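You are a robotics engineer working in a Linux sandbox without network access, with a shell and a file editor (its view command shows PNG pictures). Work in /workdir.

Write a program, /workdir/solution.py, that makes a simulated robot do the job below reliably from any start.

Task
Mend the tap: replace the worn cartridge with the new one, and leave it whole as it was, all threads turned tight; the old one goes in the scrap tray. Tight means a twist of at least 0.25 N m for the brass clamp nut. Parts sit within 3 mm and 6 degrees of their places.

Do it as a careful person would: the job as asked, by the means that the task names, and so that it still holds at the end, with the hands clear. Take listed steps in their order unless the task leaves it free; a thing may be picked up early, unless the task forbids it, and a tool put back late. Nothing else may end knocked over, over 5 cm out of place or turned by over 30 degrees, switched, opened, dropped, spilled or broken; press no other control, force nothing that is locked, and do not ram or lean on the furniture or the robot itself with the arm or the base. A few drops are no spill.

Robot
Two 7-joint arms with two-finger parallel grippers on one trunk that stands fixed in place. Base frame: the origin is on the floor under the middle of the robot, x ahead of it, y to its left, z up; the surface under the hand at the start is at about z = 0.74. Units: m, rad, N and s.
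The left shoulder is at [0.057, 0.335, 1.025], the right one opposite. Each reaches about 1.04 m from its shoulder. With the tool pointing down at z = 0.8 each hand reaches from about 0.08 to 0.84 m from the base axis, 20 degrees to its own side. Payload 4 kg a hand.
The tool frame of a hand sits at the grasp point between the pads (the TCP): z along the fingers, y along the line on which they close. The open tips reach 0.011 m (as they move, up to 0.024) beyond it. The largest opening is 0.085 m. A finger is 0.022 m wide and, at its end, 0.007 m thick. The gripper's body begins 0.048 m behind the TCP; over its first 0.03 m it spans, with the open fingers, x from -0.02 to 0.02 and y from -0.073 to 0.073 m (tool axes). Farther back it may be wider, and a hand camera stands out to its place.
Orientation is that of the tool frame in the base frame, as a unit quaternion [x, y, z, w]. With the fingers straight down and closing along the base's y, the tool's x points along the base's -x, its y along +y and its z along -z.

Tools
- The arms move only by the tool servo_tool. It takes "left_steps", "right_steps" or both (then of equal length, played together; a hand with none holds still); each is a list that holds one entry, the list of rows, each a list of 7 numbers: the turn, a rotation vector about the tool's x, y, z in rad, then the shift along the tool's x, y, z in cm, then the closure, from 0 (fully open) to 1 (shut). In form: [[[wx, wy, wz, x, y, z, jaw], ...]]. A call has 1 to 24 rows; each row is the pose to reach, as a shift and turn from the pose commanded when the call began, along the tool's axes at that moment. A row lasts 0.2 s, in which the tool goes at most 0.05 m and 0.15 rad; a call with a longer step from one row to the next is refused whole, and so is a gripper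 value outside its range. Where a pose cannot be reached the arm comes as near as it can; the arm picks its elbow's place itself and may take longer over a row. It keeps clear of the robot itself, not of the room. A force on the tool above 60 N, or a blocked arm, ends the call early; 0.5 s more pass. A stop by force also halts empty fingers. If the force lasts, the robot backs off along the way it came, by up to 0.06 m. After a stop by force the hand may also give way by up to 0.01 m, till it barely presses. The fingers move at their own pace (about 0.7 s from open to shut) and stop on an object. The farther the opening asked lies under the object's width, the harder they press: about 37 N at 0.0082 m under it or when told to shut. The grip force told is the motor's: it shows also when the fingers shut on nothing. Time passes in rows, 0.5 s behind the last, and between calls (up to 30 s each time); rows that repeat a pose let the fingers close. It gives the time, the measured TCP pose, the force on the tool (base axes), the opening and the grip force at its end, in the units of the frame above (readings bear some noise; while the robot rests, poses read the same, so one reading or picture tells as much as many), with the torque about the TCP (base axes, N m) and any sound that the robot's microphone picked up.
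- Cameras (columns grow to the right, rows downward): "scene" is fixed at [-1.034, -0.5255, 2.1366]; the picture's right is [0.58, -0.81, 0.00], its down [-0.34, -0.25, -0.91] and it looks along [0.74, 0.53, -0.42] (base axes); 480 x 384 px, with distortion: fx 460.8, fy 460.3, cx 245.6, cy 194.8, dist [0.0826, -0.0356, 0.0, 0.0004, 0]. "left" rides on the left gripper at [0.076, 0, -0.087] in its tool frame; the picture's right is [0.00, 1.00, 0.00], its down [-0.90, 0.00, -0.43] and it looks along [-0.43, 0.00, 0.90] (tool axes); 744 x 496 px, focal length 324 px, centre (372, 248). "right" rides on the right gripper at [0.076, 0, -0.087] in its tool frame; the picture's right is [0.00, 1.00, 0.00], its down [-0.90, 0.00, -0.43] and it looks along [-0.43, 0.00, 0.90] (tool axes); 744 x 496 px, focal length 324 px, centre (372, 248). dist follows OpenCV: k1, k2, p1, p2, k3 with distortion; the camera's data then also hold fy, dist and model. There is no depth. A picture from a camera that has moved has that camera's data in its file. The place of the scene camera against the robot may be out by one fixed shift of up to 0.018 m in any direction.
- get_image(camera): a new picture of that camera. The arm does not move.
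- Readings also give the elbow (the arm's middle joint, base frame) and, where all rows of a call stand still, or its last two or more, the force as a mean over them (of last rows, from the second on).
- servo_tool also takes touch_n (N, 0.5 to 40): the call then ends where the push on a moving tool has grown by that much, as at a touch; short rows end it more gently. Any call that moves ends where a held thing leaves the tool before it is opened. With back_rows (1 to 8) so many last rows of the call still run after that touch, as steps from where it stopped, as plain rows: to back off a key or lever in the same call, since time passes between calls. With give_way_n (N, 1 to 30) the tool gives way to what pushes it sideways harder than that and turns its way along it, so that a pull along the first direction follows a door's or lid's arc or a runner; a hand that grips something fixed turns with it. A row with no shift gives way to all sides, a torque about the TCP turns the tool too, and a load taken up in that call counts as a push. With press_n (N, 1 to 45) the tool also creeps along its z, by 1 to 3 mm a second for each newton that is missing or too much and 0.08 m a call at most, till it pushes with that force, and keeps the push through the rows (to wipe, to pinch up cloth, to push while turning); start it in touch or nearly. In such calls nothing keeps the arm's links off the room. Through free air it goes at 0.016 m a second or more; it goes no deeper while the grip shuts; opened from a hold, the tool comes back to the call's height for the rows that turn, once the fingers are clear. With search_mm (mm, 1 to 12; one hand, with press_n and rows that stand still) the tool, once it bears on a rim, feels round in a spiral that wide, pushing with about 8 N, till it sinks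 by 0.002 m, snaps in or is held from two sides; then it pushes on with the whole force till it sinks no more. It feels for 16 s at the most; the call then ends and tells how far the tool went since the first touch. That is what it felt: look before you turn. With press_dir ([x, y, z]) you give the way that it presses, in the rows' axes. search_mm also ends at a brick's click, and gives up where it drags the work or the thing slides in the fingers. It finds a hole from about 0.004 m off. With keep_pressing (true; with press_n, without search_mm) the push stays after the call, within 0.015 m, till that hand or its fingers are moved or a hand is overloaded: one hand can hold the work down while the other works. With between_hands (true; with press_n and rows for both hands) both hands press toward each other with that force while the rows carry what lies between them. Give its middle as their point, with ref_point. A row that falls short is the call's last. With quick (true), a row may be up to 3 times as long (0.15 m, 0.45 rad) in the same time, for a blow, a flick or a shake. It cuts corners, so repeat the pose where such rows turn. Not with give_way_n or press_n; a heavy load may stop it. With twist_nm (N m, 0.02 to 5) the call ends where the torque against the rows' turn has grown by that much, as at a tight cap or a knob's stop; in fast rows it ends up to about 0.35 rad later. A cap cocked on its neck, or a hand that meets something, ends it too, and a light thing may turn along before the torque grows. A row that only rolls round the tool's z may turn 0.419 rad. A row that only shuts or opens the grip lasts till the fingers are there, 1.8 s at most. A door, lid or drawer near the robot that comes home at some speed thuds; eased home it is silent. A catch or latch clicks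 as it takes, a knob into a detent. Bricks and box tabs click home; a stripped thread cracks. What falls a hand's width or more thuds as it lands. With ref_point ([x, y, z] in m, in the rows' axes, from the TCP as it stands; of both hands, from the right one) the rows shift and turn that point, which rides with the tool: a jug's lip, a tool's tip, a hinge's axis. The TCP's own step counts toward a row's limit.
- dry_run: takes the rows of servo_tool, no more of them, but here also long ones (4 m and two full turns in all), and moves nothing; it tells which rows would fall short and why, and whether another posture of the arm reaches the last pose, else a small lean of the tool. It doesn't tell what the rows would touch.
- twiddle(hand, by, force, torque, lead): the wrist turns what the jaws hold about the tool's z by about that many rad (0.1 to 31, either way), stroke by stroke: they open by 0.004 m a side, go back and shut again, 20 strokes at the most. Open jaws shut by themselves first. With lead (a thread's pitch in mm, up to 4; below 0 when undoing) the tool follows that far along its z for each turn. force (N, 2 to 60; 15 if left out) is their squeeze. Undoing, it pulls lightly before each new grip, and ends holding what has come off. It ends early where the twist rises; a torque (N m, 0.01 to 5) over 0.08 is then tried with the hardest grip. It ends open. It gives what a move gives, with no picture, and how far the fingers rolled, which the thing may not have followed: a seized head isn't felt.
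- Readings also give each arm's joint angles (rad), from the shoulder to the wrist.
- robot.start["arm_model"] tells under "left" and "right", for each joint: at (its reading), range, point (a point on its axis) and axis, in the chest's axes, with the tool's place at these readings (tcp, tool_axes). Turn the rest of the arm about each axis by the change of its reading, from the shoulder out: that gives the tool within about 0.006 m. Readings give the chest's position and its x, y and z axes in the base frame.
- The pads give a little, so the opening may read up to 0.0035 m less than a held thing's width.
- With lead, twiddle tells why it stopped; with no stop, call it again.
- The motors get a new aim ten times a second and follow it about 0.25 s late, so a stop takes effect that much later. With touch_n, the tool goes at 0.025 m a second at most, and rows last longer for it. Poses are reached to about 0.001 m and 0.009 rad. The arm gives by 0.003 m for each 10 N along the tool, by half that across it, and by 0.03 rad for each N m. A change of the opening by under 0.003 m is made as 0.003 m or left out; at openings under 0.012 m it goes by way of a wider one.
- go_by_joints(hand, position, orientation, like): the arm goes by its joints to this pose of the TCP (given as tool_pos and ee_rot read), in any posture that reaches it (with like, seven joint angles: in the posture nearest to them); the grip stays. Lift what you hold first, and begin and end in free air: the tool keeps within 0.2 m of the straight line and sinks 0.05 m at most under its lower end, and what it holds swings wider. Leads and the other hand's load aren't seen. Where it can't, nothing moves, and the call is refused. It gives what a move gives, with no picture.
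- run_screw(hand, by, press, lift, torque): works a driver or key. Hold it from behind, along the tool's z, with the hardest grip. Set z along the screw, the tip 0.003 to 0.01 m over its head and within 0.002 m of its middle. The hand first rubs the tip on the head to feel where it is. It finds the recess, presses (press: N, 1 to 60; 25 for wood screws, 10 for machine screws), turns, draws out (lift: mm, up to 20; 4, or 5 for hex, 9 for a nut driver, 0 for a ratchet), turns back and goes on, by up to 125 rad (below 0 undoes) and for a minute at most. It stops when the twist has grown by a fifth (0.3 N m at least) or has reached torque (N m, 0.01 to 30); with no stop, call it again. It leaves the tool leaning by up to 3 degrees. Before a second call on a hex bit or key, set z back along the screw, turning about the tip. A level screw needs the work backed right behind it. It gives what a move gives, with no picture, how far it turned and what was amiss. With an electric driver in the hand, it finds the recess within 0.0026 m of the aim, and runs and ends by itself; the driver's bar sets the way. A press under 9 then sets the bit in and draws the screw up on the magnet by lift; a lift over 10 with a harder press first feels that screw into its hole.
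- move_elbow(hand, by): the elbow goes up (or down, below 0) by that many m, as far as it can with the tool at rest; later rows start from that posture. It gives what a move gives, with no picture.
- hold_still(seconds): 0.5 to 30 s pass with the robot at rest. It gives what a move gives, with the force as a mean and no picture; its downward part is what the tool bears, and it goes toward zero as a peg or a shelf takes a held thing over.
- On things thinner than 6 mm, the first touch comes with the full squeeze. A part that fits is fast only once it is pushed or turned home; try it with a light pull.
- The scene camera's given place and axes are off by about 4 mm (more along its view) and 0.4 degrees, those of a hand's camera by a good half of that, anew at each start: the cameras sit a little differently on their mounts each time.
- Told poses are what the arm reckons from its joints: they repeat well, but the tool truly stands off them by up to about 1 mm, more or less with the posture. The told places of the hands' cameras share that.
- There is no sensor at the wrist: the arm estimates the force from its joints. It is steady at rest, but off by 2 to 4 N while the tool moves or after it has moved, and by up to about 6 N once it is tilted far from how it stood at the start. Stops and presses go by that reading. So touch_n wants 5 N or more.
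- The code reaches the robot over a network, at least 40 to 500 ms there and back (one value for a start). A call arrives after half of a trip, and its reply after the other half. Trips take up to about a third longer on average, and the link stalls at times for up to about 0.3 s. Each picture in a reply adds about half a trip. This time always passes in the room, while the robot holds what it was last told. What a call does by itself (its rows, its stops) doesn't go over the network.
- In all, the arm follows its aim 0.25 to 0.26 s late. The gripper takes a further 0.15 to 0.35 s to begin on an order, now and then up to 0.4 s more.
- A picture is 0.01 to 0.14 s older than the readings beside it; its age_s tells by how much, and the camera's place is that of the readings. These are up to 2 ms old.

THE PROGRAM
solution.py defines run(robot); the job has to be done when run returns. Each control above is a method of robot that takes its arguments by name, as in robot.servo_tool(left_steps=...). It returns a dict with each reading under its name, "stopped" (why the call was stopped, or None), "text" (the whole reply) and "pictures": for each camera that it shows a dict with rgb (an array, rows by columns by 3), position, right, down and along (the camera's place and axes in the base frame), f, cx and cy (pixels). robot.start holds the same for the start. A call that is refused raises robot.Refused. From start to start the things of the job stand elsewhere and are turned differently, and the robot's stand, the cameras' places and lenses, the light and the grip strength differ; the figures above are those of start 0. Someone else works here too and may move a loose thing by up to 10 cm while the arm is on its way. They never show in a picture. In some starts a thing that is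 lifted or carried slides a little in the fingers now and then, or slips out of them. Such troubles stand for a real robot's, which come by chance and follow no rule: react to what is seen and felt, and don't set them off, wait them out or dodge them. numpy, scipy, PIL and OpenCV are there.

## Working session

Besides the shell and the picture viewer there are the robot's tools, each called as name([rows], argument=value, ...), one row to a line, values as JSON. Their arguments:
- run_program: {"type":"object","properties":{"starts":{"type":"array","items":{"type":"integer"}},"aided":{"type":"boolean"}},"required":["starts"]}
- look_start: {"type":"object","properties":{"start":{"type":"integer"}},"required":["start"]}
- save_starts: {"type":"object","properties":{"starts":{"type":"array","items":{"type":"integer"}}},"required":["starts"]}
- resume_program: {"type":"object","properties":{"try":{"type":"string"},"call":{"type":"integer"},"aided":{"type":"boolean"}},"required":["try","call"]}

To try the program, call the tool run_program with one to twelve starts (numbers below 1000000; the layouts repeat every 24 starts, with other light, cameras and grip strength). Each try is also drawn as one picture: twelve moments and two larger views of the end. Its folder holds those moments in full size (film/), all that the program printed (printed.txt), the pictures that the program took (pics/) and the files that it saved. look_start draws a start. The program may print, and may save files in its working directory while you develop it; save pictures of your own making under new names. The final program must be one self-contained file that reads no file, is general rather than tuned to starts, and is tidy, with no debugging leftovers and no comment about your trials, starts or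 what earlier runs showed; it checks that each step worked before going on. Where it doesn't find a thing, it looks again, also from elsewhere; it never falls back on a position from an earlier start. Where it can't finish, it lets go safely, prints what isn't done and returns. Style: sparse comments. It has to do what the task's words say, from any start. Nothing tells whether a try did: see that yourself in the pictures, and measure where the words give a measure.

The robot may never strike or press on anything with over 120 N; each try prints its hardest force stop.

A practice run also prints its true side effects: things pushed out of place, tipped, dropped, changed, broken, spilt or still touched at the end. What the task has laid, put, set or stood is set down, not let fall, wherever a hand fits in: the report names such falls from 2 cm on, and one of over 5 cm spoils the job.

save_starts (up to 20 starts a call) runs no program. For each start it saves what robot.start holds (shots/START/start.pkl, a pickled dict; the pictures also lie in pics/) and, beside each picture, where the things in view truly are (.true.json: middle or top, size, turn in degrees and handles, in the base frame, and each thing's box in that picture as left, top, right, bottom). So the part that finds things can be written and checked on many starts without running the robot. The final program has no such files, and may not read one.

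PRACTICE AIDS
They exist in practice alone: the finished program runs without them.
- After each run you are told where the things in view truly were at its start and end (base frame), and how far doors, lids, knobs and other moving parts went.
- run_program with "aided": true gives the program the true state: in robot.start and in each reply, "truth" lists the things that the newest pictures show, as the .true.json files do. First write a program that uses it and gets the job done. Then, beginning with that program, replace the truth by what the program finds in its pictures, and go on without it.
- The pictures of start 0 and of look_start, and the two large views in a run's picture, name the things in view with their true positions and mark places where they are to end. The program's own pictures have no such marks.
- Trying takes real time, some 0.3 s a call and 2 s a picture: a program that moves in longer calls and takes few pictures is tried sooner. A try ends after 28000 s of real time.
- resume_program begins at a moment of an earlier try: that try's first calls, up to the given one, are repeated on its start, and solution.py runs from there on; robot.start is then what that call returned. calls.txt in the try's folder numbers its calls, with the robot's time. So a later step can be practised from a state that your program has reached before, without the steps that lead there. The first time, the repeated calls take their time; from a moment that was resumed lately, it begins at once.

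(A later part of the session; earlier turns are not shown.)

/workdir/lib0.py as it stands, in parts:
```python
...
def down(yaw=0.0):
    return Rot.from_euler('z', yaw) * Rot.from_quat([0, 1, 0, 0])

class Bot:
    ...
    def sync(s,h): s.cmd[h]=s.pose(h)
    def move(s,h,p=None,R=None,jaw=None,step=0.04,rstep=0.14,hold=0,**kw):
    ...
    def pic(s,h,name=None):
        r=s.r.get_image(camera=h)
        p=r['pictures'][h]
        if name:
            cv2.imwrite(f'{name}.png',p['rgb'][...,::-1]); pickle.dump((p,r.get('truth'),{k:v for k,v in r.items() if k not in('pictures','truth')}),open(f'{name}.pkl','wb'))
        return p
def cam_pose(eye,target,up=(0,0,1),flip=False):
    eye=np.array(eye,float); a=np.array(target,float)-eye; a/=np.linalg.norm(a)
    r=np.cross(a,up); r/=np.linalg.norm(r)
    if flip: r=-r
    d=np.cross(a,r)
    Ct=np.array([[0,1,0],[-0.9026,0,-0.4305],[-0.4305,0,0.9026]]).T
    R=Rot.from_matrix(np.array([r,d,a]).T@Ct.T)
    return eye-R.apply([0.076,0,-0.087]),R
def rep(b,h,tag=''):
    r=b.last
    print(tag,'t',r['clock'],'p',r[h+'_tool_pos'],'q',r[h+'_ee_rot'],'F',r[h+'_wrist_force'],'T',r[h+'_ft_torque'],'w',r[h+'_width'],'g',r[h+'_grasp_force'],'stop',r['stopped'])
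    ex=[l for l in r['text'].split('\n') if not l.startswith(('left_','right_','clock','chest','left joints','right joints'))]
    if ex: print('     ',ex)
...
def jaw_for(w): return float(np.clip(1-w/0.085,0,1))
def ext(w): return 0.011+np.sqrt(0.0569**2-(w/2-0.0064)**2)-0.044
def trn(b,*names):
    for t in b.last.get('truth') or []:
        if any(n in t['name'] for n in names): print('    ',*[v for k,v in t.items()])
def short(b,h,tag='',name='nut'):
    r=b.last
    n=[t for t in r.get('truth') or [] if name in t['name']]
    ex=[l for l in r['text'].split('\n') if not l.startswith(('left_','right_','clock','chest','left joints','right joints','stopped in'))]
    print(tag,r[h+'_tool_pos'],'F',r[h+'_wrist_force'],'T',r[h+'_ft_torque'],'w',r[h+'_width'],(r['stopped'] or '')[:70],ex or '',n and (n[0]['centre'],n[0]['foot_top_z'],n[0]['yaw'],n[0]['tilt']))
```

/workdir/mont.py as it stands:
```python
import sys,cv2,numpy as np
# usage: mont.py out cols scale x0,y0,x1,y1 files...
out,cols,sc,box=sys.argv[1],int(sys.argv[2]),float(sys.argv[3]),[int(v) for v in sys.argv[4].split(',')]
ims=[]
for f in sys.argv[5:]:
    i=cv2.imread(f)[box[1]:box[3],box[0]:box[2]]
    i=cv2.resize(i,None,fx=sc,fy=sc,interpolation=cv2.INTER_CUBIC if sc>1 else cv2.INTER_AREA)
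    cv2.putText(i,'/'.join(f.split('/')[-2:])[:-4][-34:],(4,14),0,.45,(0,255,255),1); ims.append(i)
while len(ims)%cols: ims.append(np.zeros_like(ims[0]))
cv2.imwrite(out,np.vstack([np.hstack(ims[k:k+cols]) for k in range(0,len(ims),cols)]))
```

View /workdir/v/a.png

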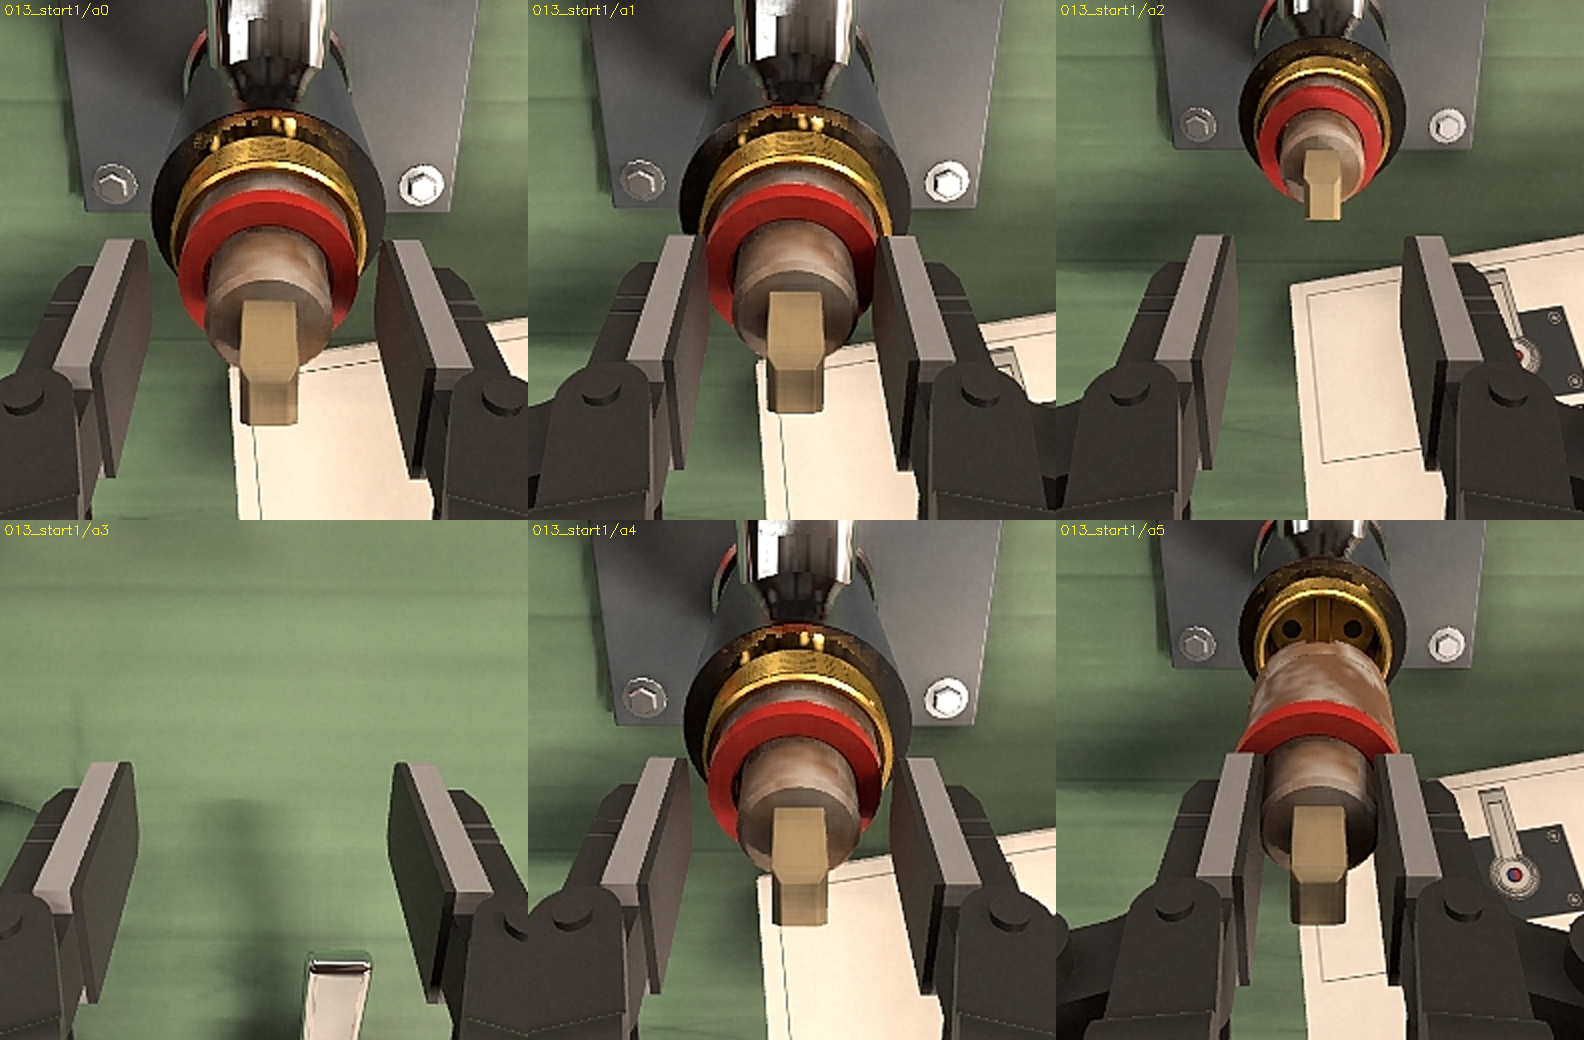

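```bash
cd /workdir; sed -i "s/'w',r\[h+'_width'\],(r\['stopped'\]/'w',r[h+'_width'],'g',r[h+'_grasp_force'],(r['stopped']/" lib0.py; cat lib0.py > solution.py; cat >> solution.py <<'EOF'
def run(robot):
    b=Bot(robot); h='left'
    T=np.array([0.645,0.2,0]); R=down(0)
    b.cmd[h]=(T+[0,0,0.905],R)
    b.move(h,T+[0,0,0.905],R,jaw=jaw_for(0.042))
    for z in (0.8935,0.8925,0.8915,0.890,0.888):
        b.move(h,T+[0,0,z],R,step=0.003,hold=1);short(b,h,f'at {z}','ring')
        for w in (0.038,0.034,0.030):
            b.move(h,jaw=jaw_for(w)); short(b,h,f' grip {w}','ring')
        b.pic(h,f'a{int(z*1e4)}')
        b.move(h,T+[0,0,z+0.007],step=0.002); short(b,h,' pull','ring'); trn(b,'worn')
        b.move(h,T+[0,0,z-0.002],step=0.002)
        b.move(h,jaw=jaw_for(0.042))
EOF
```

```text
(no output)
```

resume_program(try="runs/012_start1", call=132, aided=true)

```text
start 1: the program ran to its end; ended at 270 s after 41 calls; force stops 0; side effects: none; picture: runs/014_start1/film.png
truly, at the start (base frame, m): new cartridge middle [0.434, 0.189, 0.777], turned 77.0 degrees; chrome shroud middle [0.645, 0.2, 0.87], turned -90.0 degrees; tap lever middle [0.606, 0.2, 0.908], turned -90.0 degrees; hot and cold button middle [0.645, 0.2, 0.92], turned -90.0 degrees; scrap tray top [0.518, -0.04, 0.744], turned -171.0 degrees; scrap tray middle [0.518, -0.04, 0.754], turned -171.0 degrees
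truly, at the end (base frame, m): new cartridge middle [0.434, 0.189, 0.777], turned 77.0 degrees; red thrust ring middle [0.645, 0.199, 0.873], turned -91.0 degrees; brass clamp nut middle [0.501, 0.3, 0.754], turned 121.0 degrees; chrome shroud middle [0.402, 0.3, 0.76], turned -90.0 degrees; tap lever middle [0.462, 0.4, 0.758], turned -90.0 degrees; worn cartridge middle [0.646, 0.199, 0.871], turned -90.0 degrees; scrap tray top [0.518, -0.04, 0.744], turned -171.0 degrees; tap leaflet middle [0.834, 0.407, 0.873], turned -78.0 degrees; scrap tray middle [0.518, -0.04, 0.754], turned -171.0 degrees
, [0.877, 0.882], -90.0, 1)
     worn cartridge [0.645, 0.199, 0.871] [0.035, 0.035, 0.073] -90.0 1 [0.834, 0.907]
at 0.8915 [0.6443, 0.1997, 0.8907] F [0.3, -0.5, -0.3] T [0.19, 0.13, 0.04] w 0.0419 g 0.1   ([0.645, 0.199, 0.873], [0.87, 0.875], -90.0, 0)
 grip 0.038 [0.6443, 0.1997, 0.8907] F [0.3, -0.6, -0.3] T [0.2, 0.15, 0.04] w 0.0381 g 0.0   ([0.645, 0.199, 0.873], [0.87, 0.875], -90.0, 0)
 grip 0.034 [0.6444, 0.1999, 0.891] F [0.6, 1.2, -0.3] T [0.28, 0.01, 0.03] w 0.0352 g 3.3   ([0.645, 0.199, 0.873], [0.87, 0.875], -90.0, 0)
 grip 0.03 [0.644, 0.1997, 0.8918] F [-1.0, 2.5, 2.0] T [0.19, 0.09, 0.03] w 0.0352 g 20.9   ([0.645, 0.199, 0.874], [0.871, 0.876], -91.0, 0)
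 pull [0.6441, 0.1996, 0.8978] F [-0.1, 1.1, -1.3] T [0.03, 0.12, 0.02] w 0.0352 g 20.7   ([0.645, 0.199, 0.88], [0.877, 0.883], -91.0, 0)
     worn cartridge [0.645, 0.199, 0.871] [0.035, 0.035, 0.073] -90.0 0 [0.834, 0.907]
at 0.89 [0.6442, 0.1996, 0.8895] F [0.7, -0.9, 0.8] T [0.18, 0.19, 0.06] w 0.0424 g 0.1   ([0.645, 0.199, 0.873], [0.87, 0.875], -91.0, 0)
 grip 0.038 [0.6442, 0.1996, 0.8895] F [0.8, -0.9, 0.8] T [0.18, 0.19, 0.06] w 0.0384 g 0.0   ([0.645, 0.199, 0.873], [0.87, 0.875], -91.0, 0)
 grip 0.034 [0.6442, 0.2002, 0.8888] F [0.9, 1.8, 0.1] T [0.15, 0.09, 0.08] w 0.0352 g 2.7   ([0.645, 0.199, 0.873], [0.87, 0.875], -91.0, 0)
 grip 0.03 [0.6444, 0.2004, 0.8889] F [0.5, 1.8, 0.2] T [0.2, 0.0, 0.09] w 0.0352 g 20.1   ([0.645, 0.199, 0.873], [0.87, 0.875], -91.0, 0)
 pull [0.6448, 0.199, 0.8976] F [-1.2, 1.0, -0.4] T [0.09, -0.04, 0.05] w 0.0352 g 20.5   ([0.646, 0.198, 0.882], [0.879, 0.884], -91.0, 0)
     worn cartridge [0.645, 0.199, 0.872] [0.035, 0.035, 0.073] -90.0 2 [0.835, 0.909]
at 0.888 [0.6448, 0.1994, 0.8921] F [-0.6, 0.0, 0.0] T [0.13, -0.1, 0.08] w 0.0419 g 0.0   ([0.646, 0.199, 0.873], [0.87, 0.876], -90.0, 1)
 grip 0.038 [0.6448, 0.1994, 0.8921] F [-0.5, 0.0, 0.1] T [0.13, -0.09, 0.08] w 0.0381 g 0.0   ([0.646, 0.199, 0.873], [0.87, 0.876], -90.0, 1)
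 grip 0.034 [0.6448, 0.1994, 0.8921] F [-0.5, 0.0, 0.1] T [0.13, -0.08, 0.08] w 0.0352 g 2.8   ([0.646, 0.199, 0.873], [0.87, 0.876], -91.0, 1)
 grip 0.03 [0.6448, 0.1995, 0.8922] F [-0.6, 0.2, 0.3] T [0.14, -0.09, 0.08] w 0.0352 g 24.1   ([0.646, 0.199, 0.873], [0.87, 0.876], -91.0, 1)
 pull [0.644, 0.1999, 0.8935] F [1.3, 2.0, -1.3] T [0.16, -0.08, 0.11] w 0.0352 g 23.7   ([0.645, 0.199, 0.874], [0.871, 0.877], -91.0, 1)
     worn cartridge [0.646, 0.199, 0.871] [0.035, 0.035, 0.073] -90.0 1 [0.834, 0.908]
```

```bash
cd /workdir; head -14 runs/014_start1/printed.txt
```

```text
at 0.8935 [0.644, 0.1993, 0.8926] F [-0.4, -0.8, 1.3] T [0.34, 0.11, 0.07] w 0.0416 g 0.1   ([0.645, 0.2, 0.872], [0.87, 0.875], -90.0, 0)
 grip 0.038 [0.644, 0.1993, 0.8926] F [-0.4, -0.8, 1.3] T [0.35, 0.11, 0.07] w 0.0376 g 0.0   ([0.645, 0.199, 0.872], [0.87, 0.875], -90.0, 0)
 grip 0.034 [0.6443, 0.2, 0.8931] F [0.7, 0.9, 0.6] T [0.42, 0.24, 0.06] w 0.0352 g 3.5   ([0.645, 0.199, 0.873], [0.87, 0.875], -90.0, 0)
 grip 0.03 [0.6442, 0.1999, 0.8932] F [0.8, 1.7, 0.3] T [0.43, 0.24, 0.07] w 0.0352 g 21.1   ([0.645, 0.199, 0.873], [0.87, 0.875], -90.0, 0)
 pull [0.644, 0.1996, 0.8996] F [0.7, 0.5, -1.0] T [0.42, 0.29, -0.04] w 0.0352 g 20.4   ([0.645, 0.199, 0.879], [0.876, 0.882], -90.0, 0)
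     worn cartridge [0.645, 0.199, 0.871] [0.035, 0.035, 0.073] -90.0 1 [0.834, 0.907]
at 0.8925 [0.6438, 0.199, 0.8918] F [1.3, -0.2, 1.2] T [0.25, 0.34, 0.08] w 0.0419 g 0.1   ([0.645, 0.199, 0.873], [0.87, 0.875], -90.0, 0)
 grip 0.038 [0.6442, 0.1991, 0.892] F [0.3, 0.3, 1.0] T [0.21, 0.13, 0.05] w 0.0381 g 0.1   ([0.645, 0.199, 0.873], [0.87, 0.875], -90.0, 0)
 grip 0.034 [0.6443, 0.1995, 0.8922] F [-0.3, 2.0, 0.5] T [0.15, -0.03, 0.02] w 0.0352 g 3.5   ([0.645, 0.199, 0.873], [0.87, 0.875], -90.0, 0)
 grip 0.03 [0.6441, 0.1996, 0.8923] F [-0.7, 1.5, 2.9] T [0.1, -0.01, 0.03] w 0.0352 g 21.0   ([0.645, 0.199, 0.873], [0.87, 0.875], -90.0, 0)
 pull [0.6441, 0.1995, 0.899] F [0.0, 1.7, 0.4] T [0.05, 0.08, -0.04] w 0.0352 g 20.6   ([0.645, 0.199, 0.879], [0.877, 0.882], -90.0, 1)
     worn cartridge [0.645, 0.199, 0.871] [0.035, 0.035, 0.073] -90.0 1 [0.834, 0.907]
at 0.8915 [0.6443, 0.1997, 0.8907] F [0.3, -0.5, -0.3] T [0.19, 0.13, 0.04] w 0.0419 g 0.1   ([0.645, 0.199, 0.873], [0.87, 0.875], -90.0, 0)
 grip 0.038 [0.6443, 0.1997, 0.8907] F [0.3, -0.6, -0.3] T [0.2, 0.15, 0.04] w 0.0381 g 0.0   ([0.645, 0.199, 0.873], [0.87, 0.875], -90.0, 0)
```

```bash
cd /workdir
python3 -c "
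import pickle,numpy as np,cv2
from scipy.spatial.transform import Rotation as Rot
ims=[]
for s in range(12):
    d=pickle.load(open(f'shots/{s}/start.pkl','rb'))
    for h in ('left','right'):
        p=d['pictures'][h]; R=Rot.from_quat(d[h+'_ee_rot'])
        print(s,h,np.round(R.inv().apply(p['position']-np.array(d[h+'_tool_pos']))*1000,1),np.round(R.inv().apply(p['along']),4),np.round(R.inv().apply(p['right']),4),d[h+'_joint angles'],d[h+'_width'])
    i=d['pictures']['left']['rgb'][285:325,215:275,::-1]; j=d['pictures']['left']['rgb'][285:325,469:529,::-1]
    ims.append(cv2.resize(np.hstack([i,j]),None,fx=4,fy=4,interpolation=cv2.INTER_NEAREST))
cv2.imwrite('v/a.png',np.vstack([np.hstack(ims[k:k+3]) for k in range(0,12,3)]))
"
```

```text
0 left [ 74.9   0.3 -85.9] [-4.309e-01  3.000e-04  9.023e-01] [-3.e-04  1.e+00 -4.e-04] [-0.56, 0.257, -1.127, 1.477, 0.23, 1.553, 2.585] 0.0853
0 right [ 76.2  -0.4 -87.9] [-4.303e-01  4.000e-04  9.026e-01] [-5.e-04  1.e+00 -7.e-04] [0.216, 0.358, -0.452, 1.326, 0.154, 1.492, 2.485] 0.0853
1 left [ 75.6   0.7 -86.2] [-0.4307 -0.      0.9024] [0.0021 1.     0.0011] [1.037, 0.351, 1.449, 1.496, -0.346, 1.599, -2.749] 0.0851
1 right [ 76.1  -0.3 -87.7] [-4.290e-01  1.000e-04  9.033e-01] [0.0025 1.     0.0011] [0.691, 0.264, -0.058, 1.353, 0.016, 1.524, 2.393] 0.0851
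2 left [ 74.9  -0.2 -85.8] [-0.4306  0.0012  0.9026] [ 1.1e-03  1.0e+00 -8.0e-04] [0.133, 0.305, -0.496, 1.237, 0.145, 1.632, 2.541] 0.0853
2 right [ 76.6  -0.1 -88. ] [-4.303e-01  9.000e-04  9.026e-01] [ 1.3e-03  1.0e+00 -4.0e-04] [-0.511, 0.283, -1.119, 1.471, 0.253, 1.543, 2.543] 0.0853
3 left [ 76.2   0.5 -86.3] [-0.4309  0.0019  0.9025] [ 6.0e-04  1.0e+00 -1.8e-03] [2.316, -0.518, 1.319, 1.393, 0.524, 1.848, 2.267] 0.085
3 right [ 74.8  -0.4 -87.8] [-4.315e-01  6.000e-04  9.021e-01] [ 1.e-04  1.e+00 -6.e-04] [0.087, 0.386, -0.628, 1.405, 0.225, 1.424, 2.426] 0.085
4 left [ 76.1  -0.8 -86.2] [-0.4313  0.0018  0.9021] [ 0.0013  1.     -0.0013] [0.023, 0.227, -0.492, 1.326, 0.106, 1.616, 2.642] 0.0851
4 right [ 75.4   0.3 -87.9] [-0.4296  0.0015  0.9031] [ 6.0e-04  1.0e+00 -1.5e-03] [-0.408, 0.302, -1.066, 1.401, 0.264, 1.588, 2.51] 0.0851
5 left [ 75.7  -0.9 -86. ] [-0.4309 -0.0013  0.9024] [-8.0e-04  1.0e+00  1.1e-03] [-0.251, 0.209, -0.4, 1.452, 0.082, 1.496, 2.995] 0.0852
5 right [ 75.3   0.9 -87.4] [-0.4297 -0.0015  0.903 ] [2.0e-04 1.0e+00 1.8e-03] [0.684, 0.239, -0.037, 1.225, 0.009, 1.677, 2.423] 0.0852
6 left [ 76.6   0.1 -86. ] [-0.4306  0.001   0.9026] [ 8.e-04  1.e+00 -8.e-04] [-1.04, 0.276, -1.609, 1.388, 0.283, 1.758, 2.627] 0.0851
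6 right [ 74.9   0.3 -87.8] [-4.303e-01  3.000e-04  9.027e-01] [-1.e-04  1.e+00 -5.e-04] [0.808, 0.363, -0.012, 1.124, 0.003, 1.656, 2.325] 0.0851
7 left [ 76.5   0.3 -86.1] [-0.43    0.001   0.9029] [-0.001   1.     -0.0016] [-0.391, 0.066, -0.654, 1.517, 0.038, 1.573, 2.88] 0.0851
7 right [ 75.2  -0.1 -88. ] [-4.301e-01  5.000e-04  9.027e-01] [-6.e-04  1.e+00 -1.e-03] [0.318, 0.36, -0.344, 1.194, 0.119, 1.606, 2.505] 0.0851
8 left [ 75.7  -0.9 -86. ] [-4.320e-01 -7.000e-04  9.019e-01] [-6.e-04  1.e+00  5.e-04] [-0.201, 0.195, -0.681, 1.421, 0.122, 1.567, 2.67] 0.0851
8 right [ 76.1   0.7 -88.1] [-4.311e-01 -6.000e-04  9.023e-01] [5.e-04 1.e+00 9.e-04] [-0.086, 0.222, -0.609, 1.335, 0.127, 1.623, 2.637] 0.0851
9 left [ 74.9   0.5 -85.8] [-4.301e-01 -9.000e-04  9.028e-01] [-8.e-04  1.e+00  6.e-04] [-0.623, 0.536, -1.319, 1.391, 0.518, 1.599, 2.501] 0.0853
9 right [ 75.9  -0.6 -87.9] [-4.294e-01  2.000e-04  9.031e-01] [ 3.e-04  1.e+00 -1.e-04] [0.695, 0.239, -0.021, 1.216, 0.005, 1.686, 2.426] 0.0853
10 left [ 74.9  -0.2 -86.2] [-4.305e-01 -3.000e-04  9.026e-01] [-1.7e-03  1.0e+00 -5.0e-04] [0.131, 0.318, -0.517, 1.227, 0.155, 1.634, 2.525] 0.0852
10 right [ 76.    0.3 -88.2] [-4.289e-01 -9.000e-04  9.034e-01] [-1.5e-03  1.0e+00  3.0e-04] [0.028, 0.29, -0.588, 1.328, 0.157, 1.569, 2.55] 0.0852
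11 left [ 76.2  -0.8 -86.1] [-4.311e-01 -1.000e-04  9.023e-01] [-1.3e-03  1.0e+00 -7.0e-04] [0.215, 0.34, -0.443, 1.246, 0.143, 1.587, 2.508] 0.0853
11 right [ 75.2   0.8 -87.9] [-4.306e-01  2.000e-04  9.025e-01] [-5.e-04  1.e+00 -4.e-04] [-0.661, 0.452, -1.492, 1.51, 0.452, 1.588, 2.33] 0.0853
```

View /workdir/v/a.png

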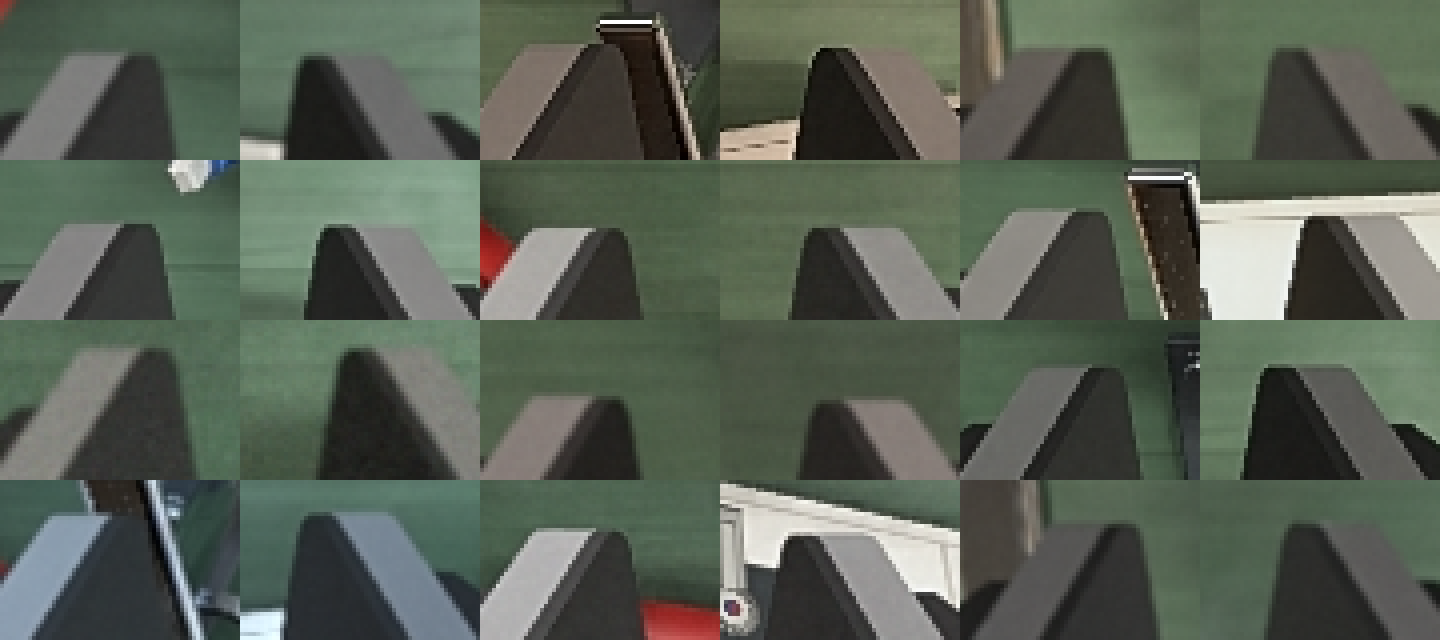

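```bash
cd /workdir; python3 -c "
import pickle,numpy as np,glob
from scipy.spatial.transform import Rotation as Rot
d0=pickle.load(open('shots/1/start.pkl','rb')); m=d0['arm_model']['left']
def fk(q):
    R=np.eye(3);t=np.zeros(3)
    for a,p,dq in zip(m['axis'],m['point'],np.array(q)-m['at']):
        a=np.array(a)/np.linalg.norm(a);Q=Rot.from_rotvec(a*dq).as_matrix(); t=t+R@(np.array(p)-Q@p); R=R@Q
    return R@m['tcp']+t+d0['chest position'],R@np.array(m['tool_axes']).T
for f in sorted(glob.glob('runs/004*/*.pkl')+glob.glob('runs/009*/*.pkl')+glob.glob('runs/012*/*.pkl')):
    p,t,d=pickle.load(open(f,'rb')); h='left'
    R=Rot.from_quat(d[h+'_ee_rot']); a,B=fk(d['left_joint angles'])
    print(f[5:8],f[-6:-4],np.round(R.inv().apply(p['position']-np.array(d[h+'_tool_pos']))*1000,1),np.round(R.inv().apply(p['along']),4),np.round(R.inv().apply(p['right']),4),d[h+'_joint angles'],np.round((a-d[h+'_tool_pos'])*1000,1),round((R.inv()*Rot.from_matrix(B)).magnitude(),4))
"
cat lib0.py > solution.py; cat >> solution.py <<'EOF'
def run(robot):
    b=Bot(robot)
    b.move('left',[0.42,0.12,0.95],down(0))
    for i,(e,t) in enumerate([((0.42,-0.22,1.1),(0.40,0.12,1.08)),]):
        p,R=cam_pose(e,t)
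        try:
            b.last=robot.go_by_joints(hand='right',position=list(p),orientation=list(R.as_quat())); b.sync('right')
        except robot.Refused as ex: print(ex)
        rep(b,'right')
        b.pic('right',f'h{i}')
    b.move('left',jaw=jaw_for(0.03)); b.pic('right','h1')
    b.move('left',None,down(-1.57),rstep=.4); rep(b,'left'); b.pic('right','h2')
    b.move('left',None,down(-3.14),rstep=.4);rep(b,'left'); b.pic('right','h3')
    b.move('left',None,down(-4.71),rstep=.4);rep(b,'left'); b.pic('right','h4')
    b.move('left',jaw=0); b.pic('right','h5')
EOF
```

```text
Traceback (most recent call last):
  File "<string>", line 12, in <module>
    R=Rot.from_quat(d[h+'_ee_rot']); a,B=fk(d['left_joint angles'])
                    ~^^^^^^^^^^^^^
KeyError: 'left_ee_rot'
```

run_program(starts=[1])

```text
start 1: the program ran to its end; ended at 12 s after 13 calls; force stops 0; side effects: none; picture: runs/015_start1/film.png
truly, at the start (base frame, m): new cartridge middle [0.434, 0.189, 0.777], turned 77.0 degrees; chrome shroud middle [0.645, 0.2, 0.87], turned -90.0 degrees; tap lever middle [0.606, 0.2, 0.908], turned -90.0 degrees; hot and cold button middle [0.645, 0.2, 0.92], turned -90.0 degrees; scrap tray top [0.518, -0.04, 0.744], turned -171.0 degrees; scrap tray middle [0.518, -0.04, 0.754], turned -171.0 degrees
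truly, at the end (base frame, m): new cartridge middle [0.434, 0.189, 0.777], turned 77.0 degrees; chrome shroud middle [0.645, 0.2, 0.87], turned -90.0 degrees; tap lever middle [0.606, 0.2, 0.908], turned -90.0 degrees; hot and cold button middle [0.645, 0.2, 0.92], turned -90.0 degrees; scrap tray top [0.518, -0.04, 0.744], turned -171.0 degrees; scrap tray middle [0.518, -0.04, 0.754], turned -171.0 degrees
it found no way there; nothing moved
 t 2.0 p [0.3736, -0.0457, 1.1076] q [0.001, 1.0, 0.001, 0.001] F [-0.7, 1.2, -0.9] T [-0.22, -0.03, -0.01] w 0.0851 g 0.1 stop None
 t 5.7 p [0.4205, 0.1197, 0.9506] q [0.708, 0.706, 0.002, 0.0] F [-0.2, 0.1, 0.0] T [0.03, 0.15, -0.05] w 0.0296 g 0.2 stop None
 t 7.5 p [0.4206, 0.1205, 0.9504] q [1.0, 0.0, 0.001, -0.001] F [0.8, 0.5, -0.8] T [0.13, 0.22, 0.16] w 0.0296 g 0.1 stop None
 t 9.6 p [0.4199, 0.1202, 0.9499] q [0.707, -0.707, 0.0, 0.001] F [-0.3, -0.2, 0.2] T [0.04, 0.11, 0.05] w 0.0296 g 0.1 stop None
```

```bash
cd /workdir; python3 mont.py v/a.png 3 1.5 190,40,554,420 runs/015_start1/h?.png
```

```text
(no output)
```

View /workdir/v/a.png

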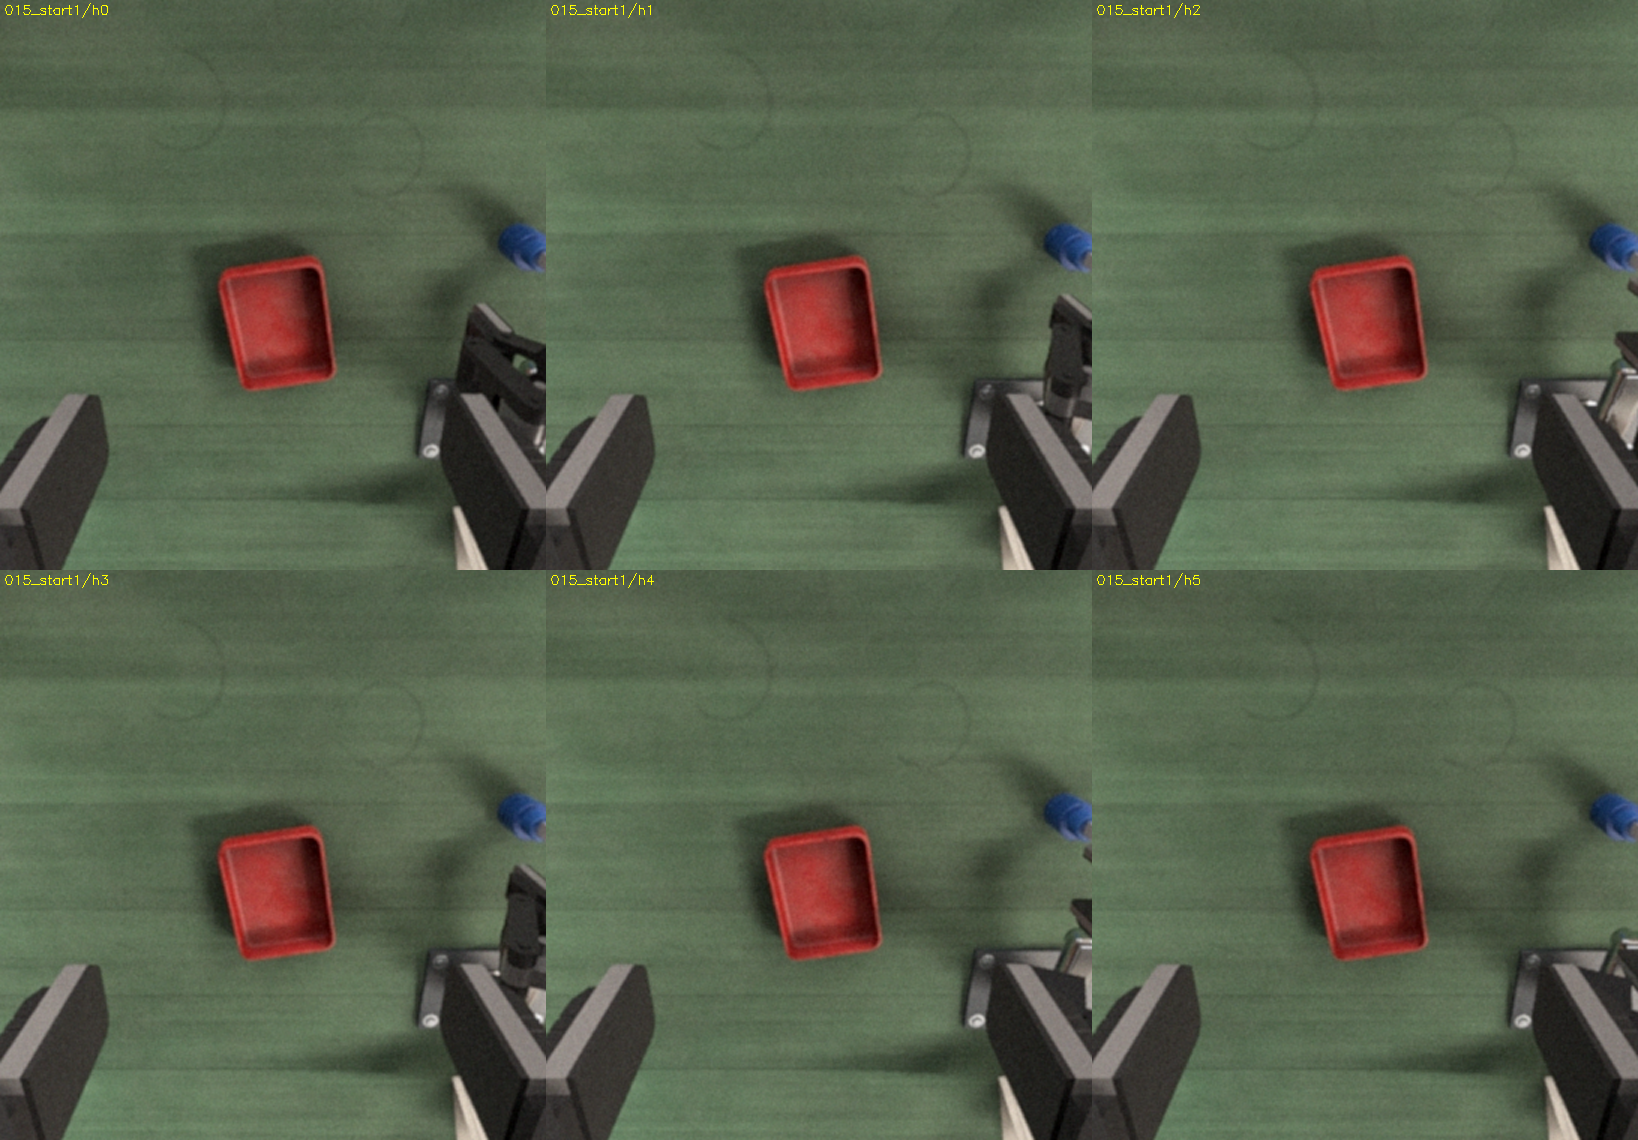

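```bash
cd /workdir; sed -i "s/pickle.dump((p,r.get('truth'),{k:v for k,v in r.items() if k not in('pictures','truth')})/pickle.dump((p,r.get('truth'),{k:v for k,v in s.last.items() if k not in('pictures','truth')},r['text'])/" lib0.py
cat lib0.py > solution.py; cat >> solution.py <<'EOF'
def run(robot):
    b=Bot(robot)
    b.move('right',[0.42,-0.25,1.1],down(-1.57))
    b.move('left',[0.42,0.15,0.95],down(0))
    for i,(e,t) in enumerate([((0.42,-0.2,1.05),(0.42,0.15,0.95)),]):
        p,R=cam_pose(e,t,flip=True)
        b.move('right',[0.42,-0.25,1.1],down(0))
        b.move('right',[0.42,-0.25,1.1],down(1.57))
        print(p,R.as_quat())
        p,R=cam_pose(e,t,flip=False)
        b.move('right',[0.42,-0.25,1.1],down(0))
        b.move('right',[0.42,-0.25,1.1],down(-1.57))
        b.move('right',p,R)
        rep(b,'right')
        b.pic('right',f'h{i}')
    b.move('left',jaw=jaw_for(0.03)); b.pic('right','h1')
    b.move('left',None,down(-1.57),rstep=.4); rep(b,'left'); b.pic('right','h2');b.pic('left','l2')
    b.move('left',None,down(-3.14),rstep=.4);rep(b,'left'); b.pic('right','h3');b.pic('left','l3')
    b.move('left',None,down(-4.71),rstep=.4);rep(b,'left'); b.pic('right','h4');b.pic('left','l4')
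    b.move('left',jaw=0); b.pic('right','h5');b.pic('left','l5')
    b.move('left',[0.6,0.3,1.0],down(-3.14));b.pic('left','l6')
    b.move('left',[0.3,0.3,0.85],down(-3.14));b.pic('left','l7')
    b.move('left',[0.5,0.45,0.85],down(-3.14));b.pic('left','l8')
EOF
```

```text
(no output)
```

run_program(starts=[1], aided=true)

```text
start 1: the program ran to its end; ended at 38 s after 28 calls; force stops 0; side effects: none; picture: runs/016_start1/film.png
truly, at the start (base frame, m): new cartridge middle [0.434, 0.189, 0.777], turned 77.0 degrees; chrome shroud middle [0.645, 0.2, 0.87], turned -90.0 degrees; tap lever middle [0.606, 0.2, 0.908], turned -90.0 degrees; hot and cold button middle [0.645, 0.2, 0.92], turned -90.0 degrees; scrap tray top [0.518, -0.04, 0.744], turned -171.0 degrees; scrap tray middle [0.518, -0.04, 0.754], turned -171.0 degrees
truly, at the end (base frame, m): new cartridge middle [0.434, 0.189, 0.777], turned 77.0 degrees; chrome shroud middle [0.645, 0.2, 0.87], turned -90.0 degrees; tap lever middle [0.606, 0.2, 0.908], turned -90.0 degrees; hot and cold button middle [0.645, 0.2, 0.92], turned -90.0 degrees; scrap tray middle [0.518, -0.04, 0.754], turned -171.0 degrees; tap leaflet middle [0.834, 0.407, 0.873], turned -78.0 degrees
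[ 0.42       -0.08448108  1.04938467] [-0.64457228  0.64457228  0.29073454  0.29073454]
 t 20.1 p [0.4204, -0.1018, 0.9888] q [0.457, 0.457, 0.54, -0.539] F [0.0, 2.0, -1.1] T [0.41, -0.23, 0.21] w 0.0851 g 0.1 stop None
 t 23.7 p [0.4198, 0.15, 0.9505] q [0.707, 0.707, 0.001, 0.001] F [0.9, -0.4, -0.6] T [0.19, 0.35, 0.13] w 0.0296 g 0.1 stop None
 t 25.7 p [0.4202, 0.1502, 0.9509] q [1.0, 0.001, 0.001, -0.002] F [0.7, -0.8, -0.3] T [0.22, 0.18, -0.03] w 0.0296 g 0.0 stop None
 t 27.8 p [0.4197, 0.1499, 0.9503] q [0.708, -0.706, 0.002, 0.001] F [-0.1, -0.7, -0.5] T [0.23, 0.14, 0.01] w 0.0296 g 0.1 stop None
```

```bash
cd /workdir; python3 mont.py v/a.png 3 1.3 190,20,554,400 runs/016_start1/h?.png;  python3 -c "
import pickle,numpy as np,glob
from scipy.spatial.transform import Rotation as Rot
d0=pickle.load(open('shots/1/start.pkl','rb')); m=d0['arm_model']['left']
def fk(q):
    R=np.eye(3);t=np.zeros(3)
    for a,p,dq in zip(m['axis'],m['point'],np.array(q)-m['at']):
        a=np.array(a)/np.linalg.norm(a);Q=Rot.from_rotvec(a*dq).as_matrix(); t=t+R@(np.array(p)-Q@p); R=R@Q
    return R@m['tcp']+t+d0['chest position'],R@np.array(m['tool_axes']).T
for f in sorted(glob.glob('runs/016*/l*.pkl')):
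    p,t,d,tx=pickle.load(open(f,'rb')); h='left'
    R=Rot.from_quat(d[h+'_ee_rot']); a,B=fk(d['left_joint angles'])
    print(f[-6:-4],np.round(R.inv().apply(p['position']-np.array(d[h+'_tool_pos']))*1000,1),np.round(R.inv().apply(p['along']),4),np.round(R.inv().apply(p['right']),4),d[h+'_joint angles'],np.round((a-d[h+'_tool_pos'])*1000,1),round((R.inv()*Rot.from_matrix(B)).magnitude(),4))
print(tx); print(pickle.load(open('runs/016_start1/h0.pkl','rb'))[0]['position'])
"
```

```text
l2 [ 76.    0.3 -86.1] [-0.4302 -0.0017  0.9027] [0.003  1.     0.0032] [0.663, 0.325, 0.265, 1.803, -0.098, 1.026, -1.93] [-0.1 -0.3 -0.4] 0.0029
l3 [ 76.1  -0.9 -85.8] [-0.4313  0.004   0.9022] [ 0.0056  1.     -0.0017] [-0.195, 0.496, -0.955, 1.772, 0.452, 1.112, -0.913] [-0.7 -0.2 -0.5] 0.0014
l4 [ 75.5  -0.4 -86.2] [-0.4319  0.0033  0.902 ] [ 0.0049  1.     -0.0012] [-0.367, 0.92, -1.604, 1.77, 0.927, 1.471, 0.185] [ 0.2 -0.4  0.5] 0.0017
l5 [ 75.3  -0.3 -86.4] [-4.314e-01  7.000e-04  9.023e-01] [1.6e-03 1.0e+00 1.0e-04] [-0.365, 0.92, -1.6, 1.768, 0.925, 1.473, 0.182] [ 0.4  0.3 -0.1] 0.0015
l6 [ 76.3  -0.2 -86.2] [-0.4297 -0.0013  0.9029] [0.0013 1.     0.0022] [-0.459, 0.866, -1.215, 1.171, 0.789, 1.574, -0.586] [ 0.4 -0.9 -0.4] 0.0012
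l7 [ 76.2  -0.4 -86.2] [-0.4316  0.002   0.902 ] [ 0.0019  1.     -0.0012] [-0.84, 0.597, -1.332, 2.398, 0.871, 0.794, -1.136] [ 0.5 -0.3  0.1] 0.0008
l8 [ 76.   -0.9 -86. ] [-4.303e-01  3.000e-04  9.027e-01] [0.0033 1.     0.0013] [-0.929, 0.937, -1.18, 1.728, 0.939, 1.162, -0.536] [ 0.5 -0.1 -0.1] 0.0028
taken
[ 0.42   -0.2003  1.0497]
```

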